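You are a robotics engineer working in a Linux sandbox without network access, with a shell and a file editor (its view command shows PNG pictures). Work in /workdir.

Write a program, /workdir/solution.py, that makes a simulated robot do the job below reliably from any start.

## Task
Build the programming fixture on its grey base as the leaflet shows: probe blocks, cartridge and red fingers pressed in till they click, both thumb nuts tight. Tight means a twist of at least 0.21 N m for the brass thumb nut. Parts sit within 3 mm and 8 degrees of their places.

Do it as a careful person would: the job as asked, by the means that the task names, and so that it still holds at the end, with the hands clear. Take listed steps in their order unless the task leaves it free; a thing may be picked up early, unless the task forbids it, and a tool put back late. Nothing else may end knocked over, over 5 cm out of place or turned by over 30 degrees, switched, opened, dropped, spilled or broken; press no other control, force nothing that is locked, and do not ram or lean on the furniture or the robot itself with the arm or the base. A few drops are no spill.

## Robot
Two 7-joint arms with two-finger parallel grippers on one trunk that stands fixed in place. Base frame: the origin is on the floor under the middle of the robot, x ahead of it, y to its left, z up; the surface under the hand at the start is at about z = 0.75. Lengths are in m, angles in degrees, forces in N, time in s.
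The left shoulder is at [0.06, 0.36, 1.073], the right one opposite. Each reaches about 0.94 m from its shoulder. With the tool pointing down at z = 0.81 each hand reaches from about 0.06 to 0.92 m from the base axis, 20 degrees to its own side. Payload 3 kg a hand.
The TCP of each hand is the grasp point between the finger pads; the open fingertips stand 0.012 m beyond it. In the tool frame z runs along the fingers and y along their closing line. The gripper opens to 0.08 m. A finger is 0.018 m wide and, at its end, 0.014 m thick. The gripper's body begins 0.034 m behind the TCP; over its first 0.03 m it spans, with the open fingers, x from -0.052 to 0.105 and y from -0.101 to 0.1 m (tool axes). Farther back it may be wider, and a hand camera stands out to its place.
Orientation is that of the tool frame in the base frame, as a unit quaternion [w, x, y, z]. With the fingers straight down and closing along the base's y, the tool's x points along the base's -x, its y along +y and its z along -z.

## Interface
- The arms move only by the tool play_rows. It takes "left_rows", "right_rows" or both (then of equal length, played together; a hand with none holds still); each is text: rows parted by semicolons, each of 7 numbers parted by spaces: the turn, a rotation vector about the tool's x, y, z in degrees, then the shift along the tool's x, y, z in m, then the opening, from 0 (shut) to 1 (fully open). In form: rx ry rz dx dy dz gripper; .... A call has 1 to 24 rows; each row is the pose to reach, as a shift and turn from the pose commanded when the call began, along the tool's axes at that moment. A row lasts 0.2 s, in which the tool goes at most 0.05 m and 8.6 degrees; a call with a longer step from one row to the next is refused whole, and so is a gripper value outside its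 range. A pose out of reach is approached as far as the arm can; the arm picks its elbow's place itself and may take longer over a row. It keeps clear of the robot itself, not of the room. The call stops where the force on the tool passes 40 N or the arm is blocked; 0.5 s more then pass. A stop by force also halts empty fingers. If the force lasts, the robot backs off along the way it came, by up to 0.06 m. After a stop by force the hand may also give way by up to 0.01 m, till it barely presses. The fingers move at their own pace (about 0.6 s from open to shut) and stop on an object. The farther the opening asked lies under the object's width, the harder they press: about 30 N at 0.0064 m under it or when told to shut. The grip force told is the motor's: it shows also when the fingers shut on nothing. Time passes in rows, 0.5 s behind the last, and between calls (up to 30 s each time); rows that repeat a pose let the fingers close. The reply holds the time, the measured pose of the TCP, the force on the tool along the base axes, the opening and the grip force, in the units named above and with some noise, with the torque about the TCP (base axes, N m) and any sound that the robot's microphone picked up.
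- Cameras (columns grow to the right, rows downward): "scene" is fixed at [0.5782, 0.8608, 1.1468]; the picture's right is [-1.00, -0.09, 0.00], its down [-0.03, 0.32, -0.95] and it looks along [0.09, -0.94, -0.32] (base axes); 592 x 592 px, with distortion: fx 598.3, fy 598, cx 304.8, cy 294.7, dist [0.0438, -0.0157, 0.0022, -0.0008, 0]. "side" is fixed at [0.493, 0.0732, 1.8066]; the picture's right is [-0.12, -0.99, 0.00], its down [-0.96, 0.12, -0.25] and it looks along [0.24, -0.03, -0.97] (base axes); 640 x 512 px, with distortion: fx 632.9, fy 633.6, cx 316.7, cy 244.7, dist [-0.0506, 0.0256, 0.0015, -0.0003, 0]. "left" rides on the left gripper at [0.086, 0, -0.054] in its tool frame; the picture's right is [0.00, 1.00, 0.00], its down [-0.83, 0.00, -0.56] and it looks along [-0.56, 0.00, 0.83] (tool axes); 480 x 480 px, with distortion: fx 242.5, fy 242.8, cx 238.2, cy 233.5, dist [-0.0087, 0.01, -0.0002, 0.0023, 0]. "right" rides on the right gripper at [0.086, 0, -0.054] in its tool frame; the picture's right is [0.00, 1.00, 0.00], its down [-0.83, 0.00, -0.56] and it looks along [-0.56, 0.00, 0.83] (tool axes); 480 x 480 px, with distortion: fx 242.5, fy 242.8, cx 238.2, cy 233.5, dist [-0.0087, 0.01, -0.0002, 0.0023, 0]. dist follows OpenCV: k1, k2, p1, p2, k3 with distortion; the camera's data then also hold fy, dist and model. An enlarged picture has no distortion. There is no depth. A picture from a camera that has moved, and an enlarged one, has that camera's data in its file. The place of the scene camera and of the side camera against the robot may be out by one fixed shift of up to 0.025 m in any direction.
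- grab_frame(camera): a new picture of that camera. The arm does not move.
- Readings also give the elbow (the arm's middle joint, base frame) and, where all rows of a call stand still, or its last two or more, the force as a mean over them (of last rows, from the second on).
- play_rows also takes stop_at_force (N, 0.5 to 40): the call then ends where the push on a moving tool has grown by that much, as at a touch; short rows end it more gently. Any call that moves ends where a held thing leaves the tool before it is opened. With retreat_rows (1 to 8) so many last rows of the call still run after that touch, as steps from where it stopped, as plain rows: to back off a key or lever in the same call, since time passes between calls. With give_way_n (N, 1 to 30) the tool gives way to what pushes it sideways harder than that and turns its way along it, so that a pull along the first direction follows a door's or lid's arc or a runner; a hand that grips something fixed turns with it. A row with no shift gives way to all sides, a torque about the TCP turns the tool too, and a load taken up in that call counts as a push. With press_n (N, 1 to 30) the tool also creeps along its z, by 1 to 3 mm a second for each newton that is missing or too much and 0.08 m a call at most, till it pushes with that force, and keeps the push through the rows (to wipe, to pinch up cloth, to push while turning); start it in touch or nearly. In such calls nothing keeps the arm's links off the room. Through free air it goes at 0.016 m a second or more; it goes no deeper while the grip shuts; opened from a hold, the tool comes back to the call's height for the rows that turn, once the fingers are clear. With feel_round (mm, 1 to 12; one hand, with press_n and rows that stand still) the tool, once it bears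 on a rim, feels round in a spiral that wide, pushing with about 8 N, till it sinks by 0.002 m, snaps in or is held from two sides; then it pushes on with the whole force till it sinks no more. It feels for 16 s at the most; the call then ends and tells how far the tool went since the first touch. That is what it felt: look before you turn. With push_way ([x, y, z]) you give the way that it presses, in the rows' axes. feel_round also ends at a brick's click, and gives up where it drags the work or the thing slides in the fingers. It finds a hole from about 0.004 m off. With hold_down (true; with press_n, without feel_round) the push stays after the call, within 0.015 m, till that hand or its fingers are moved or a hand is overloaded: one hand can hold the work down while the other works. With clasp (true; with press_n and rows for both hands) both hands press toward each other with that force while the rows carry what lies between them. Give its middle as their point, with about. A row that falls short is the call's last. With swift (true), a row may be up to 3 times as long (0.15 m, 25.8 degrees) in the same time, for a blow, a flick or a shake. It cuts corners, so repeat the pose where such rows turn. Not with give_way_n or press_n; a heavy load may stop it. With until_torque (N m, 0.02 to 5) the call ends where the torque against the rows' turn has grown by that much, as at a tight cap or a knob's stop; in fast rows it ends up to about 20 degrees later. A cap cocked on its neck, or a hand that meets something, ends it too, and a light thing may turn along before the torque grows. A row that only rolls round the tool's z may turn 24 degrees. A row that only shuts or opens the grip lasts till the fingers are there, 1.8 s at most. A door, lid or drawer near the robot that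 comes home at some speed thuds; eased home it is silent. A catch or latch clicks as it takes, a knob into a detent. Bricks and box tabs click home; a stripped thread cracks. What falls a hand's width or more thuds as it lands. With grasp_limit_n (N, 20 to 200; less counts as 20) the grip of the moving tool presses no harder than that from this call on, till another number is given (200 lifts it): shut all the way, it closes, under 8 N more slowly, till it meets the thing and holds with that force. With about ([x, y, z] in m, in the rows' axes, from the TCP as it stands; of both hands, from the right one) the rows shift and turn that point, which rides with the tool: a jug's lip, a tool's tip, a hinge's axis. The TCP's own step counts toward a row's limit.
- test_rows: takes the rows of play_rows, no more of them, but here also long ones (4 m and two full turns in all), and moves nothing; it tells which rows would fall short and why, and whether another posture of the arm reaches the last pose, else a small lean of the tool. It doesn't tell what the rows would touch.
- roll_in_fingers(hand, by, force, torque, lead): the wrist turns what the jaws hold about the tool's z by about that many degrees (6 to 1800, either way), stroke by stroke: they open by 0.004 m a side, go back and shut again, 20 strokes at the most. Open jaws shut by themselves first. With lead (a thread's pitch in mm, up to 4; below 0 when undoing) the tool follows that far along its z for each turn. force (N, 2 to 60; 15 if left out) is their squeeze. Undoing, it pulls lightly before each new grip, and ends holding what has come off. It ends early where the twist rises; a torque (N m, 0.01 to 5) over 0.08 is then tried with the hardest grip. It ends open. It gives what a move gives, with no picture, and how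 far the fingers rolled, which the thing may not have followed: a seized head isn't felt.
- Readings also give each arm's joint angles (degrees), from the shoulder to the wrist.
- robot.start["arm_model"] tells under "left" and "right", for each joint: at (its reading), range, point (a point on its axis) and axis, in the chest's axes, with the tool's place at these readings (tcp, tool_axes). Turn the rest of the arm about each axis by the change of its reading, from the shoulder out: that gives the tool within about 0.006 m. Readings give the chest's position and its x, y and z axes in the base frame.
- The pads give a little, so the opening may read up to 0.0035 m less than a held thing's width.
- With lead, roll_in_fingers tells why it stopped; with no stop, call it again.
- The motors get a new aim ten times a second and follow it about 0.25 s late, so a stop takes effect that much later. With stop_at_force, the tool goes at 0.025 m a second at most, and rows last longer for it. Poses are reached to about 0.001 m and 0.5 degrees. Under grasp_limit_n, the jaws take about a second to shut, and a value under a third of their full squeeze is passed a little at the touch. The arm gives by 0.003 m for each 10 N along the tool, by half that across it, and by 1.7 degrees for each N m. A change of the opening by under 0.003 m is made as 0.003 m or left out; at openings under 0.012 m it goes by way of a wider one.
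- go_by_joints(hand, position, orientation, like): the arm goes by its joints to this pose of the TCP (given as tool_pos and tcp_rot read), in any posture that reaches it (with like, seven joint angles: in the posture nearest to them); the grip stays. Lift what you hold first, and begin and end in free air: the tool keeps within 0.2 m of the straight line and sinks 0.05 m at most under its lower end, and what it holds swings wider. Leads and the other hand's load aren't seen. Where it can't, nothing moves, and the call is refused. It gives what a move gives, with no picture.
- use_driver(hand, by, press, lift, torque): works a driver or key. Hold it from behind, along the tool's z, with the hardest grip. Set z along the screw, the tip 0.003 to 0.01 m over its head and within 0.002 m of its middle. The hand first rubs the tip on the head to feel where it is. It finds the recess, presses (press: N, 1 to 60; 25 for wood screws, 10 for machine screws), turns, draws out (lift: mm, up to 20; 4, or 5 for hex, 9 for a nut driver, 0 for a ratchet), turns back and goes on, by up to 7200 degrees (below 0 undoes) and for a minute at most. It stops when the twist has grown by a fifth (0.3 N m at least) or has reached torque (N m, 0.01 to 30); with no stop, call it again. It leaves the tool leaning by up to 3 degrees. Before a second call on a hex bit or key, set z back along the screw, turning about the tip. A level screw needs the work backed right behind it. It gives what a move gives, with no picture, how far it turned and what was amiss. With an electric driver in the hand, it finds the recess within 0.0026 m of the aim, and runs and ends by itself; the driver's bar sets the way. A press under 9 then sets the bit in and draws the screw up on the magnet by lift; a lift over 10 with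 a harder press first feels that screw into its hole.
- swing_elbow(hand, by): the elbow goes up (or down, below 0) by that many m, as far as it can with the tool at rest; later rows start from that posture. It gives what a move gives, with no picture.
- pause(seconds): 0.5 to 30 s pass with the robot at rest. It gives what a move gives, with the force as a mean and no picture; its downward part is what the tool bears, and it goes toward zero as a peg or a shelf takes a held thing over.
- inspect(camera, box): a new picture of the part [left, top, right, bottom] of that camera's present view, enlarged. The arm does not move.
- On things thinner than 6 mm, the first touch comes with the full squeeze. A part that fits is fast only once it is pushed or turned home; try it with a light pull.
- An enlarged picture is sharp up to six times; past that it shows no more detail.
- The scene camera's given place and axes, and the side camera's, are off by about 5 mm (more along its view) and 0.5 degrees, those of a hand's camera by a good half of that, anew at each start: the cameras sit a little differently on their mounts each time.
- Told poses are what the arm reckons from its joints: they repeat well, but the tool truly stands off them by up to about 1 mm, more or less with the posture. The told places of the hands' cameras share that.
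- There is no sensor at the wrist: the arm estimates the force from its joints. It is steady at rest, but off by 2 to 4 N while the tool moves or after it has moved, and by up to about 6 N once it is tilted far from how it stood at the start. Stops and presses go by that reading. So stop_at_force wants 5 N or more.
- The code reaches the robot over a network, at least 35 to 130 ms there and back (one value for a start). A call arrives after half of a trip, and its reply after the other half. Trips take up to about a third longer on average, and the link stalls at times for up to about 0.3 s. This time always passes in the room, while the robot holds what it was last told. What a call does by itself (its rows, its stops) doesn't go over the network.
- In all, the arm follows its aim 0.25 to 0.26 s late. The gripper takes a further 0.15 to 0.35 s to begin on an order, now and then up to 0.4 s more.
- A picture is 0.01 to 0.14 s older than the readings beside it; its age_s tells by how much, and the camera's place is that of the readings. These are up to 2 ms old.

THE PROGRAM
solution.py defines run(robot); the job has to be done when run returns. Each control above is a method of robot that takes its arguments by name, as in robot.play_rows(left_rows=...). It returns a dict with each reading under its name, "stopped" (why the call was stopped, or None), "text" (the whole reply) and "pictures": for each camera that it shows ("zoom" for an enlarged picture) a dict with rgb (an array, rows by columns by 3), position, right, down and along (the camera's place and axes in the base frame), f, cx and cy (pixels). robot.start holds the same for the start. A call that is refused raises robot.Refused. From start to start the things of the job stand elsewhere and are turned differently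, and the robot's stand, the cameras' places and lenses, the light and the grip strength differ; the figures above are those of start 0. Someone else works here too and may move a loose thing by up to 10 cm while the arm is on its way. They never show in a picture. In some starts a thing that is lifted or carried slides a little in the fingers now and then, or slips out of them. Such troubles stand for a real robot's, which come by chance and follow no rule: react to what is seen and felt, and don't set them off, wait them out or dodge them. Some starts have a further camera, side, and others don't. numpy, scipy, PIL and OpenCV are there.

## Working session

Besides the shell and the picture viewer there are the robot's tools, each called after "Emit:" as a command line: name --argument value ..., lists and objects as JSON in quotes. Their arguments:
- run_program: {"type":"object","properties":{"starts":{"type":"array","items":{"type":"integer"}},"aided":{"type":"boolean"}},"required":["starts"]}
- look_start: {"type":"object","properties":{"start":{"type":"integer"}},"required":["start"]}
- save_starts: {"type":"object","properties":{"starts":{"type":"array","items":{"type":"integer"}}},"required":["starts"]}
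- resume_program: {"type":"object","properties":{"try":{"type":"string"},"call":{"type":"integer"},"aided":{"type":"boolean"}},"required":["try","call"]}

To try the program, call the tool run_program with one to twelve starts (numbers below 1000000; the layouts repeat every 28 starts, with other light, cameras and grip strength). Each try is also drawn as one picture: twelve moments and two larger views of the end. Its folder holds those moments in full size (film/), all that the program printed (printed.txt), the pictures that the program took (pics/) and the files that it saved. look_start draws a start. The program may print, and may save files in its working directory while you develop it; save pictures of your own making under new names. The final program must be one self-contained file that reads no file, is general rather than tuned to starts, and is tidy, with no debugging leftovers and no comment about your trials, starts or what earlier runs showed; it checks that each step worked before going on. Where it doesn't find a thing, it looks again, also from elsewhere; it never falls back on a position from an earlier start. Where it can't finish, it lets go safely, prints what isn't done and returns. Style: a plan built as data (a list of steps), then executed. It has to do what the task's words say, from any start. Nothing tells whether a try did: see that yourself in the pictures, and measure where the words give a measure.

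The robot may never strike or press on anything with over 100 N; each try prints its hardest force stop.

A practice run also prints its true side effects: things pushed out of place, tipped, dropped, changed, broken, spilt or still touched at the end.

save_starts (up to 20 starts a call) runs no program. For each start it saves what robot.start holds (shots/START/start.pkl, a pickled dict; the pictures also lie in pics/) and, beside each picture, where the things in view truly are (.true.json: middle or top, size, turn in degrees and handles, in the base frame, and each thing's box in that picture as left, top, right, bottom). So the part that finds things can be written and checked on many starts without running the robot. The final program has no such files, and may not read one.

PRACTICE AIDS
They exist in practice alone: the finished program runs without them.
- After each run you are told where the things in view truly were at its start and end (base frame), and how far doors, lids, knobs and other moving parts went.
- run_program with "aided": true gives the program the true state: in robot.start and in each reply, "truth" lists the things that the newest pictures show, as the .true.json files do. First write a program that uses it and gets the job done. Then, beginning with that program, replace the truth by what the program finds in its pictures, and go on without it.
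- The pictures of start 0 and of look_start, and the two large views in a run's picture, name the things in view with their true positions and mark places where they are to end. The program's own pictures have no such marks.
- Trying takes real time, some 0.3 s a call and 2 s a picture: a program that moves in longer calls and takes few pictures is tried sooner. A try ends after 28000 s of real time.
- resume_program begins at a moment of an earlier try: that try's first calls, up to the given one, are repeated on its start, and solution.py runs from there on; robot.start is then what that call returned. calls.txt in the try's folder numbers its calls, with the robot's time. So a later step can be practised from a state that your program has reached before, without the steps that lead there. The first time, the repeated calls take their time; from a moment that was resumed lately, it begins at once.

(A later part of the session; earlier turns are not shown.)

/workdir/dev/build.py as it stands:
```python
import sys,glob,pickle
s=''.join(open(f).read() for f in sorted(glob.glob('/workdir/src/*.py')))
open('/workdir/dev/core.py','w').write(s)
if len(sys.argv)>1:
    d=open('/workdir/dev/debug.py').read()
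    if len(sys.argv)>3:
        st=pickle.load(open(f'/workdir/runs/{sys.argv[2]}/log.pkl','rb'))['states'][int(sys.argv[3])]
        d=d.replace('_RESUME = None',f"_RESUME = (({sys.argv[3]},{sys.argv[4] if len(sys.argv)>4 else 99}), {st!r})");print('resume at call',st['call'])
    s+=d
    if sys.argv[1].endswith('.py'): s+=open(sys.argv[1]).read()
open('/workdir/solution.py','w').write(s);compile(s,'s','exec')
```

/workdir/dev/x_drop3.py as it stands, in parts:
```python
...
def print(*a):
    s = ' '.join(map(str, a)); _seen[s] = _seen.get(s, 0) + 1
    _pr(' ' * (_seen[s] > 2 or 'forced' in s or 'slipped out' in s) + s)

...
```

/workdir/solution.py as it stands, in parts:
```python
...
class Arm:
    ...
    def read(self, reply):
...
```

```bash
cd /workdir && cat src/g_job.py
```

```text
# ---------------------------------------------------------------- the job

LOOKOUTS = (("right", 0.68, -0.16, 1.0, 0, -5), ("left", 0.70, 0.32, 1.0, 0, -8), ("right", 0.60, -0.28, 0.96, 0, 5),
            ("left", 0.60, 0.10, 1.0, 0, 0), ("right", 0.72, -0.30, 0.96, 50, 0), ("left", 0.72, 0.38, 0.96, -50, 0))
STANCES = ((0, 70, 18, 0.13), (0, 20, 18, 0.13), (0, -30, 18, 0.13), (0, -80, 18, 0.13), (0, -130, 18, 0.13),
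           (0, -50, 14, 0.2), (0, 0, 33, 0.17), (0, 0, 12, 0.11), (60, -70, 30, 0.16), (-60, 0, 30, 0.14),
           (-60, -90, 30, 0.16), (0, -90, 45, 0.2), (0, -120, 30, 0.12), (0, -30, 12, 0.11))
NUDGES = [np.zeros(3)] + [turn(z=137.5 * k) @ ((0.35 + 0.08 * k) * MM, 0, 0) for k in range(1, 13)]
FIXED = (0.02,) * 6
ON_POSTS = (0.003, 0.003, 1, 1, 1, 0.003)
ROCKING = (5, 0.01, 0.5, 1, 1, 0.5)
IN_GRIP = (0.5, 5, 0.5, 2, 0.5, 2)
PATIENCE = 40    # what the attempts at one step may cost in all
TORQUE = 0.3
PITCH = 1.25 * MM


class Job:
    def __init__(self, robot):
        self.robot = robot
        self.arms = {side: Arm(robot, side) for side in ("right", "left")}
        self.scene = Scene()
        self.busy = None
        self.spent = dict.fromkeys(PLAN, 0)
        self.holes = []    # the parts taken from the rack, as they stood there

    # ---- moving about

    def park(self, arm):
        aside = arm.shoulder + (0.6, 0.17 * arm.outward, -0.07)
        if arm.wound_up:
            self.travel(arm, pose(aside + (-0.1, -0.03, 0.04), tool_axes(0)))
            arm.unwind(aside)
        self.travel(arm, pose(aside, tool_axes(0)))

    def withdraw(self):
        for arm in self.arms.values():
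            self.park(arm)

    def use(self, arm):
        """Gives an arm the table to itself."""
        if self.busy not in (None, arm):
            self.park(self.busy)
        self.busy = arm
        if arm.wound_up:
            self.park(arm)
        return arm

    def travel(self, arm, goal):
        """Goes to a pose by a level way that passes over everything."""
        start = arm.tool
        if norm((goal - start)[:2, 3]) < 4 * MM and norm(rotvec(goal[:3, :3].T @ start[:3, :3])) < 4:
            return arm.move(goal, 0.015)
        cloud = self.scene.cloud(arm.load)
        line = np.linspace(start[:2, 3], goal[:2, 3], 20)
        aside = norm(cloud[:, None, :2] - line).min(axis=1)
        hanging = [(fingers_at(FULL_OPENING)[0].corners, 0.06), (HAND_CORNERS, 0.13)]
        if arm.load:
            corners = apply(arm.held, arm.load.kind.shape.corners)
            hanging.append((corners, norm(corners).max() + 0.015))
        level = max(cloud[aside < radius, 2].max(initial=self.scene.table) - (corners @ end[2, :3]).min() + 0.012
                    for corners, radius in hanging for end in (start, goal))
        if start[2, 3] < level - 3 * MM:
            arm.move(raised(start, level - start[2, 3]), 0.02)
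        arm.move(raised(goal, max(level - goal[2, 3], 0)))
        if goal[2, 3] < level:
            arm.move(goal, 0.015)

    # ---- looking

    def overlooks(self, point, kind):
        """Arms and poses from which to look down at a thing at a point from several sides."""
        point, cloud, stands = np.array((*point[:2], self.scene.table + 0.03)), self.scene.cloud(), []
        arm = min(self.arms.values(), key=lambda arm: norm(arm.shoulder - point) - 0.06 * (arm is self.busy))
        for roll in (0, 100, -70):
            for lean in range(0, 50, 5):
                axes = tool_axes(arm.bearing(point), lean)
                tool = pose(point - (0.12 if kind.small else 0.24) * axes[:, 2], axes @ turn(z=roll * arm.outward))
                if arm.slack(tool) > 0.012 and clearance(tool, FULL_OPENING, cloud, self.scene.table) > 0.01:
                    stands.append((arm, tool))
                    break
        return stands

    def take_stand(self, arm, tool, opening=FULL_OPENING):
        arm.grip = opening / FULL_OPENING
        self.travel(self.use(arm), tool)
        if arm.wound_up:
            self.travel(self.use(arm), tool)
        arm.wait()
        return arm

    def follow_rack(self, arm, rack):
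        """Notes where the rack, with what stands in it, has got to if it was knocked aside."""
        view = self.scene.look_at(arm, rack, 0.04)
        guesses = [rack.frame @ pose(axes=turn(z=yaw)) for yaw in range(-20, 21)]
        frame, share = fit([view], RACK.shape, match(view, RACK.shape, guesses, 0.06), ON_PLANE)
        shift = frame @ inverse(rack.frame)
        if share > 0.55 and apart(RACK.shape, frame, rack.frame) > 3 * MM:
            for thing in [thing for thing in self.scene.things + self.holes if rack.covers(thing.middle)]:
                thing.frame = shift @ thing.frame

    def search(self, kinds):
        """Looks for what is missing: round where a thing was last seen, then all over the table."""
        scene = self.scene
        stands = [(self.arms[side], pose((x, y, z), tool_axes(yaw, lean))) for side, x, y, z, yaw, lean in LOOKOUTS]
        if scene.last_seen is not None and scene.missing(kinds):
            stands = self.overlooks(scene.last_seen, kinds[0]) + stands
            for rack in scene.all(RACK) if kinds[0].shank else []:
                for stand in self.overlooks(rack.middle, RACK)[:1]:
                    self.follow_rack(self.take_stand(*stand), rack)
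        faint = []
        for stand in stands:
            for thing in scene.survey(self.take_stand(*stand), kinds) if scene.missing(kinds) else []:
                eye, others = thing.doubt.camera[:3, 3], self.overlooks(thing.middle, thing.kind)
                if others and scene.missing([thing.kind]) and scene.possible(thing):
                    other = max(others, key=lambda other: norm(apply(other[1], TOLD_MOUNT[:3, 3]) - eye))
                    share = scene.verify(self.take_stand(*other), thing)
                    if share > 0.6:
                        scene.admit(thing)
                    elif share > 0.42:
                        faint.append((share, thing))
        for _, thing in sorted(faint, key=lambda entry: -entry[0]):
            scene.admit(thing)

    def calibrate(self, arm):
        """Finds the errors of the arm's camera and joints, and the base, from all round its contacts."""
        contacts = apply(self.scene.all(BASE)[0].frame, np.vstack([CONTACTS, CONTACTS * (1, -1, 1)]))
        sightings = []
        for side, roll, lean, distance in STANCES:
            point = contacts.mean(axis=0)
            axes = tool_axes(arm.bearing(point) - side * arm.outward, lean)
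            arm.move(pose(point - distance * axes[:, 2], axes @ turn(z=-roll * arm.outward)))
            arm.wait()
            view = arm.look_at(contacts, 0.013)
            pixels = contact_pixels(view, contacts[0, 2])
            if pixels is not None:
                sightings.append(Sighting(view, pixels, arm.told, arm.joints))
                contacts = view.on_plane(pixels, contacts[0])
        solution = sightings and solve_arm(arm, sightings, self.scene.table)
        if not solution:
            raise Trouble("the base's contacts are not to be seen clearly")
        arm.mount, arm.joint_errors, base = solution
        return base

    def prepare(self):
        self.withdraw()
        self.search([BASE])
        if self.scene.missing([BASE]):
            raise Trouble("the grey base is not to be found")
        frames = [self.calibrate(self.use(arm)) for arm in self.arms.values()]
        for arm, frame in zip(self.arms.values(), frames):
            arm.anchor = frames[0] @ inverse(frame)
            arm.wait()
        self.scene.all(BASE)[0].frame, self.scene.table = frames[0], frames[0][2, 3]
        self.search(KINDS)

    def seat(self, step):
        return self.scene.all(step.onto)[0].frame @ pose(np.array(step.place) * MM)

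    def check_load(self, arm):
        """Makes sure that the part is still in the fingers, and notes where it has slid to."""
        thing, shape = arm.load, arm.load.kind.shape
        thing.frame = arm.tool @ arm.held
        if arm.opening < min(thing.kind.widths) * MM - 5 * MM:
            arm.load = None
            self.scene.forget(thing)
            raise Trouble(f"the {thing.kind.name} slipped out of the fingers")
        view = self.scene.look_at(arm, thing, 10 * MM)
        _, unmoved = fit([view], shape, thing.frame, FIXED, reaches=(3,))
        fits = [fit([view], shape, thing.frame, IN_GRIP, pivot=arm.tool, reaches=(14, 9, 6, 4, 3))]
        if fits[0][1] < 0.85:
            guesses = [arm.tool @ pose(axes=turn(y=pitch)) @ arm.held for pitch in range(-45, 46, 3)]
            guess = match(view, shape, guesses, 8 * MM, np.cross(arm.tool[:3, 1], UP))
            fits.append(fit([view], shape, guess, IN_GRIP, pivot=arm.tool, reaches=(14, 9, 6, 4, 3)))
        frame, share = max(fits, key=lambda result: result[1])
        if share > max(unmoved + 0.15, 0.5) or not thing.kind.period and share > max(unmoved - 0.02, 0.9):
            thing.frame, arm.held = frame, inverse(arm.tool) @ frame

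    # ---- taking and setting down

    def pick(self, thing, transfer):
        arm, kind = transfer.arm, thing.kind
        fingertips = apply(thing.frame @ transfer.grasp, fingers_at(0)[0].corners)[:, 2].min()
        over = apply(thing.frame, kind.shape.corners)[:, 2].max() - fingertips
        self.take_stand(arm, raised(thing.frame @ transfer.grasp, over + 0.035), transfer.width + SPARE)
        views = []
        for height in (over + 4 * MM, 1 * MM, 0):
            arm.wait()
            views = self.scene.measure(arm, thing, 5 * MM if not views else 2 * MM, views)
            if not views:
                self.scene.forget(thing)
                raise Trouble(f"the {kind.name} is no longer where it was")
            tool = thing.frame @ transfer.grasp
            if height and arm.glide(raised(tool, height), 5 * MM, stop_at_force=9) and (arm.tool - tool)[2, 3] > 3 * MM:
                pads = np.vstack([pad.surface(4 * MM) for pad in fingers_at(arm.opening)[::2]])
                self.scene.bumps.append(apply(arm.tool, pads[pads[:, 2] > 11 * MM]))
                self.scene.forget(thing)
                raise Trouble(f"the fingers met something on their way to the {kind.name}")
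        arm.settle(thing.frame @ transfer.grasp, tolerance=0.45 * MM)
        if any(rack.covers(thing.middle) for rack in self.scene.all(RACK)) and tilt_of(thing.frame) < 1:
            self.holes.append(Thing(kind, thing.frame))
        arm.set_opening(0)
        least = transfer.width if tilt_of(thing.frame) < 40 else min(kind.widths) * MM
        if not least - 4 * MM < arm.opening < transfer.width + 2 * MM:
            arm.set_opening(arm.opening + SPARE)
            self.scene.forget(thing)
            raise Trouble(f"the fingers missed the {kind.name}")
        self.scene.measure(arm, thing, MM)
        arm.load, arm.held = thing, inverse(arm.tool) @ thing.frame
        stopped = arm.glide(raised(arm.tool, (kind.shank + 8) * MM), 4 * MM, stop_at_force=20)
        self.check_load(arm)
        if stopped:
            self.release(arm, thing.frame)
            raise Trouble(f"the {kind.name} is stuck")

    def hover(self, arm, goal, height):
        """Carries the part to a height over its goal."""
        self.travel(arm, raised(goal, height) @ inverse(arm.held))
        arm.wait()
        self.check_load(arm)

    def lower(self, arm, goal, rims, end, nudges, leeway=2.2):
        """Lowers the part past each rim to a height (mm) over its goal, and tells whether it got there."""
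        half = arm.load.kind.shape.size[0] / 2 if arm.load.kind.period else 0
        ends = np.unique([(-half, 0, 0), (half, 0, 0)], axis=0)
        stages = MM * np.array([*np.add(rims, 2.5), end - 0.5])
        for top, bottom in zip(stages, stages[1:]):
            for nudge in nudges:
                aim = pose(nudge + top * UP) @ goal @ inverse(arm.held)
                if not reachable(arm, raised(aim, bottom - top), self.scene.cloud(arm.load), self.scene.table):
                    raise Trouble(f"the {arm.load.kind.name} has turned too far in the fingers")
                arm.settle(aim, apply(arm.held, ends), 0.2 * MM + half / 600)
                arm.glide(raised(arm.tool, aim[2, 3] - arm.tool[2, 3] + bottom - top), 1.2 * MM, stop_at_force=7)
                self.check_load(arm)
                height = (apply(arm.load.frame, ends) - apply(goal, ends))[:, 2].max()
                if height < bottom + leeway * MM:
                    break
                arm.move(raised(arm.tool, 2 * MM))
            else:
                return False
        return True

    def release(self, arm, frame):
        arm.set_opening(arm.opening + SPARE)
        arm.load.frame, arm.load = frame, None
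        arm.move(raised(arm.tool, 0.045), 0.01)
        arm.wait()

    def set_down(self, arm, goal):
        shank = arm.load.kind.shank * (tilt_of(goal) < 10)
        self.hover(arm, goal, (shank + 13) * MM)
        landed = self.lower(arm, goal, (shank + 1,), shank / 2, NUDGES if shank else NUDGES[:2])
        thing = arm.load
        self.release(arm, goal)
        if tilt_of(goal) > 10 or not landed:
            self.scene.forget(thing)

    # ---- fitting

    def aim(self, arm, step, goal):
        """The step's place as the arm sees it from close by, with the part turned as in the goal."""
        if step.onto is not BASE:
            holder = self.scene.all(step.onto)[0]
            self.travel(arm, raised(goal, (step.rims[0] + 50) * MM) @ inverse(arm.held))
            arm.wait()
            view = self.scene.look_at(arm, holder, 0.06, goal[:3, 3] + step.rims[0] * MM * UP)
            guess = match(view, holder.kind.shape, [holder.frame], 2 * MM)
            frame, share = fit([view], holder.kind.shape, guess, ON_POSTS, reaches=(14, 9, 6, 4, 3))
            if share < 0.5:
                self.scene.forget(holder)
                raise Trouble(f"the {holder.kind.name} is not in its place")
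            holder.frame = frame
        seat = self.seat(step)
        spin = yaw_of(goal) - yaw_of(seat)
        return seat @ pose(axes=turn(z=spin - wrap(spin, step.kind.period) if step.kind.period else spin))

    def enter(self, arm, step, goal):
        self.hover(arm, goal, (step.rims[0] + 12) * MM)
        if not self.lower(arm, goal, step.rims, step.end, NUDGES, 3.3 if step.finish == "press" else 2.2):
            raise Trouble(f"the {arm.load.kind.name} does not go down into its place")

    def lies_level(self, arm, plate):
        """Whether the plate, which rocks on its sleeves, is not being pushed down on one side."""
        view = self.scene.look_at(arm, plate, 6 * MM)
        guesses = [plate.frame @ turned_about(np.array([0, -9 * MM * np.sign(angle), 0]), turn(x=angle))
                   for angle in (0, -4, 4, -9, 9)]
        fits = [fit([view], plate.kind.shape, guess, ROCKING, pivot=plate.frame) for guess in guesses]
        if tilt_of(max(fits, key=lambda result: result[1])[0]) > 1.5:
            return False
        plate.frame, _ = fit([view], plate.kind.shape, plate.frame, ON_POSTS)
        return True

    def find_hole(self, arm, step, goal):
        """Enters a pin anew till its tip no longer bears on the plate."""
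        for nudge in NUDGES:
            if self.lies_level(arm, self.scene.all(step.onto)[0]):
                return
            arm.move(raised(arm.tool, 10 * MM), MM)
            self.enter(arm, step, pose(nudge) @ self.aim(arm, step, goal))
        raise Trouble(f"the {arm.load.kind.name} does not find its hole")

    def ease_in(self, arm, step, goal):
        """Lowers a pin till its head all but touches the plate; straight down, so as not to shake the other pins."""
        self.find_hole(arm, step, goal)
        plate, hole, tip = self.scene.all(step.onto)[0], self.seat(step)[:3, 3], (arm.tool @ arm.held)[:3, 3]
        sight = tip - apply(arm.tool, arm.mount[:3, 3])
        tip += sight * ((hole - tip)[:2] @ sight[:2]) / (sight[:2] @ sight[:2])
        seated = arm.tool[2, 3] - (tip - hole)[2]
        for _ in range(16):
            gap = arm.tool[2, 3] - seated
            if gap < 1.15 * MM or arm.glide(raised(arm.tool, -max(gap - 2 * MM, 0.4 * MM)), 1.2 * MM, stop_at_force=7):
                break
        for _ in range(5):
            arm.wait()
            if self.lies_level(arm, plate):
                return
            arm.move(raised(arm.tool, 0.6 * MM))

    def press(self, arm):
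        """Presses the part in till it clicks, and eases off. The push leans inward, since the arm gives outward."""
        for force in (27, 30, 30):
            way = turn(z=arm.bearing(arm.tool[:3, 3])) @ (-0.27, 0, -0.96)
            for push in (force, 5):
                arm.play([np.eye(4)] * 10, press_n=push, push_way=(way @ arm.tool[:3, :3]).tolist())
            if arm.clicked:
                return
            arm.set_opening(arm.opening + SPARE)
            arm.set_opening(0)
        raise Trouble(f"the {arm.load.kind.name} does not click in")

    def screw(self, arm, goal):
        """Runs the nut down its post, stroke by stroke, till three short strokes have met the full twist."""
        opening, lowest = arm.opening + SPARE + 2 * MM, goal[2, 3] + arm.held[2, 3]
        height, stops = arm.tool[2, 3], 0
        for _ in range(24):
            arm.set_opening(opening)
            start = pose((*goal[:2, 3], height), tool_axes(arm.bearing(goal[:3, 3]) - 40 * arm.outward + 120))
            arm.move(start)
            arm.settle(start, tolerance=0.5 * MM)
            arm.set_opening(0)
            angle = 60 if stops else 240
            sink = min(PITCH * angle / 360, height - lowest)
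            rows = [pose((0, 0, share * sink), turn(z=share * angle)) for share in np.linspace(0, 1, 13)[1:]]
            stopped = arm.play(rows, until_torque=TORQUE if stops else TORQUE + 0.1)["stopped"]
            height -= sink
            stops += "torque" in str(stopped) and height < lowest + MM
            if stops > 3:
                return True
        return False

    def sits(self, arm, thing):
        """Whether a part is seen where it should be."""
        shape, view = thing.kind.shape, self.scene.look_at(arm, thing, 6 * MM)
        frame, share = fit([view], shape, match(view, shape, [thing.frame], 2 * MM), (0.1, 0.1, 1, 1, 1, 0.3))
        return share > 0.45 and apart(shape, frame, thing.frame) < 2.6 * MM

    def confirm(self, arm, step, thing):
        """Looks whether the part sits in its place; if not, notes where it hangs or that it is lost."""
        if self.sits(arm, thing) or step.finish == "press" and arm.clicked:
            return
        goal, shape = thing.frame, thing.kind.shape
        heights = np.arange(0, step.rims[0] + 2, 2) * MM
        view = self.scene.look_at(arm, thing, 6 * MM, apply(goal, shape.corners) + heights[[0, -1], None, None] * UP)
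        guess = match(view, shape, [raised(goal, height) for height in heights], 2 * MM)
        thing.frame, share = fit([view], shape, guess, (3, 3, 1, 1, 1, 3), reaches=(14, 9, 6, 4, 3))
        if share < 0.5:
            self.scene.forget(thing)
        raise Trouble(f"the {thing.kind.name} does not sit in its place")

    def review_pins(self):
        """Looks from above whether the pins are still in: a jolt of the plate can throw them out."""
        pins, arm = [pin for pin in self.scene.all(PIN) if pin.step], self.busy
        if pins:
            position = self.scene.all(BASE)[0].frame[:3, 3] + (0, 0.05 * arm.outward, 0.17)
            self.take_stand(arm, pose(position, tool_axes(-90 * arm.outward)))
        for pin in pins:
            if not self.sits(arm, pin):
                print(f"a {pin.kind.name} has left its hole")
                self.scene.forget(pin)

    def insert(self, arm, step, goal):
        thing, arm.clicked = arm.load, False
        goal = self.aim(arm, step, goal)
        self.enter(arm, step, goal)
        if step.finish == "press":
            self.press(arm)
        if step.finish == "ease":
            self.ease_in(arm, step, goal)
        tight = step.finish != "screw" or self.screw(arm, goal)
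        self.release(arm, goal)
        self.confirm(arm, step, thing)
        if step.finish == "press" and not arm.clicked:
            raise Trouble(f"the {thing.kind.name} has popped out again")
        if not tight:
            raise Trouble(f"the {thing.kind.name} does not get tight")
        thing.step = step

    def free_spots(self, cloud, ys, height=0.0):
        """Points in rows along the base's front, the one with the most room round it first."""
        base = self.scene.all(BASE)[0].frame
        spots = apply(base, [(x, y, height) for x in np.arange(-0.06, 0.09 if height else 0.3, 0.02) for y in ys])
        above = cloud[cloud[:, 2] > spots[0, 2] + 2 * MM, :2]
        return sorted(spots, key=lambda spot: norm(spot - base[:3, 3]) / 20 - min(norm(above - spot[:2]).min(), 0.06))

    def ways(self, step, thing):
        """The series of transfers that would bring a part to its place, by way of the table if need be."""
        kind, cloud, table = step.kind, self.scene.cloud(thing), self.scene.table
        last = functools.partial(best_transfer, kind=kind, goal=self.seat(step), cloud=cloud, table=table,
                                 upright=step.finish == "screw", height=step.end * MM * (step.finish == "slide"))
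        ways = [[last(arm, start=thing.frame)] for arm in self.arms.values()]
        if kind.small and not kind.shank:
            spot = pose(self.free_spots(cloud, (-0.13, -0.15, -0.17))[0], self.seat(step)[:3, :3])
            ways += [[best_transfer(giver, kind, thing.frame, spot, cloud, table), last(taker, start=spot)]
                     for giver, taker in itertools.product(self.arms.values(), repeat=2)]
        return ways

    def righting(self, thing):
        """The next transfer toward standing a fallen part up: in the rack or on the base's front edge."""
        cloud = self.scene.surroundings(thing)
        holes = [hole.frame[:3, 3] for hole in self.holes if hole.kind is thing.kind and self.scene.possible(hole)]
        ledges, spots = self.free_spots(cloud, (-0.055,), 0.03)[:3], self.free_spots(cloud, (-0.17, -0.2))
        return best_righting(list(self.arms.values()), thing, holes, ledges, spots, cloud, self.scene.table)

    def route(self, step, loose):
        """The loose part that suits a step best, its next transfer if it has one, and whether that is its last."""
        base, options = self.scene.all(BASE)[0], []
        for thing in loose:
            ways = self.ways(step, thing) if tilt_of(thing.frame) < 40 else []
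            found = [(sum(transfer.cost + 3 for transfer in way), way[0], len(way) == 1) for way in ways]
            if not any(np.isfinite(cost) for cost, _, _ in found):
                transfer = self.righting(thing)
                found = [(transfer.cost + 10, transfer, False)]
            options += [(cost - 200 * base.covers(thing.middle), thing, *rest) for cost, *rest in found]
        cost, thing, transfer, final = min(options, key=lambda option: option[0])
        return thing, transfer if np.isfinite(cost) else None, final

    def shove(self, thing):
        """Pushes a fallen part that the fingers cannot get round into the open."""
        self.scene.forget(thing)
        self.scene.bumps = []
        arm = min(self.arms.values(), key=lambda arm: norm(arm.shoulder - thing.middle))
        stroke = best_shove(arm, thing, self.scene.surroundings(thing), self.scene.table)
        if not stroke:
            raise DeadEnd(f"no hand can get at the {thing.kind.name}")
        start, end = stroke
        self.take_stand(arm, raised(start, 0.05))
        if not arm.glide(start, 5 * MM, stop_at_force=9):
            arm.glide(end, 3 * MM, stop_at_force=9)
        arm.move(raised(arm.tool, 0.05), 0.01)

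    def put_back(self, arm, origin):
        """Returns a part that is still in the fingers to where it was taken from."""
        try:
            arm.set_opening(0)
            self.check_load(arm)
            self.set_down(arm, origin)
        except Trouble as trouble:
            print(trouble)
            if arm.load:
                arm.glide(raised(arm.tool, -0.12), 3 * MM, stop_at_force=7)
                self.scene.forget(arm.load)
                self.release(arm, origin)

    def advance(self, step):
        """Finds a part for a step and brings it one transfer nearer to its place."""
        self.search([step.kind])
        loose = [thing for thing in self.scene.all(step.kind) if not thing.step]
        if not loose:
            raise DeadEnd(f"no {step.kind.name} is to be found")
        for thing in loose:
            if step.finish not in ("press", "screw") and norm((thing.frame - self.seat(step))[:3, 3]) < 2 * MM:
                thing.step = step
                return
        thing, transfer, final = self.route(step, loose)
        if not transfer:
            return self.shove(thing)
        origin = thing.frame
        try:
            self.pick(thing, transfer)
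            if final:
                self.insert(transfer.arm, step, transfer.goal)
            else:
                self.set_down(transfer.arm, transfer.goal)
        finally:
            if transfer.arm.load:
                self.put_back(transfer.arm, origin)

    def undone(self):
        return [step for step in PLAN if not any(thing.step is step for thing in self.scene.things)]

    def pending(self):
        return [step for step in self.undone() if self.spent[step] < PATIENCE]

    def carry_out(self, step):
        """Works at a step till it is done, has failed too often or must wait for an earlier one."""
        self.scene.bumps = []
        while self.pending()[:1] == [step]:
            try:
                self.advance(step)
                self.spent[step] += 1
            except (Trouble, self.robot.Refused) as trouble:
                print(trouble)
                self.spent[step] += getattr(trouble, "cost", Trouble.cost)

    def build(self):
        """Takes the plan's steps in order, and goes back to one that has come undone."""
        while self.pending():
            step = self.pending()[0]
            self.carry_out(step)
            if step in self.undone() and step.finish in ("slide", "seat"):
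                raise Trouble(f"the rest cannot be built without the {step.kind.name}")
            if step.kind in (PIN, BLACK_SLEEVE) and not self.scene.missing([PLATE]):
                self.review_pins()
        self.review_pins()


def run(robot):
    job = Job(robot)
    for stages in ((job.prepare, job.build), (job.withdraw,)):
        try:
            for stage in stages:
                stage()
        except Exception as trouble:    # whatever ends the work, the hands are still to be taken away
            print(trouble)
    for step in job.undone():
        print(f"not done: {step.kind.name} at {step.place} mm on the {step.onto.name}")
```

```bash
cd /workdir && python3 dev/build.py && cp solution.py dev/solution_052.py && rm -rf dev/src_052 && cp -r src dev/src_052 && grep -n "truth\|open(\|pickle\|debug" solution.py; python3 -c "import ast;ast.parse(open('solution.py').read());print('ok')"
```

```text
ok
```

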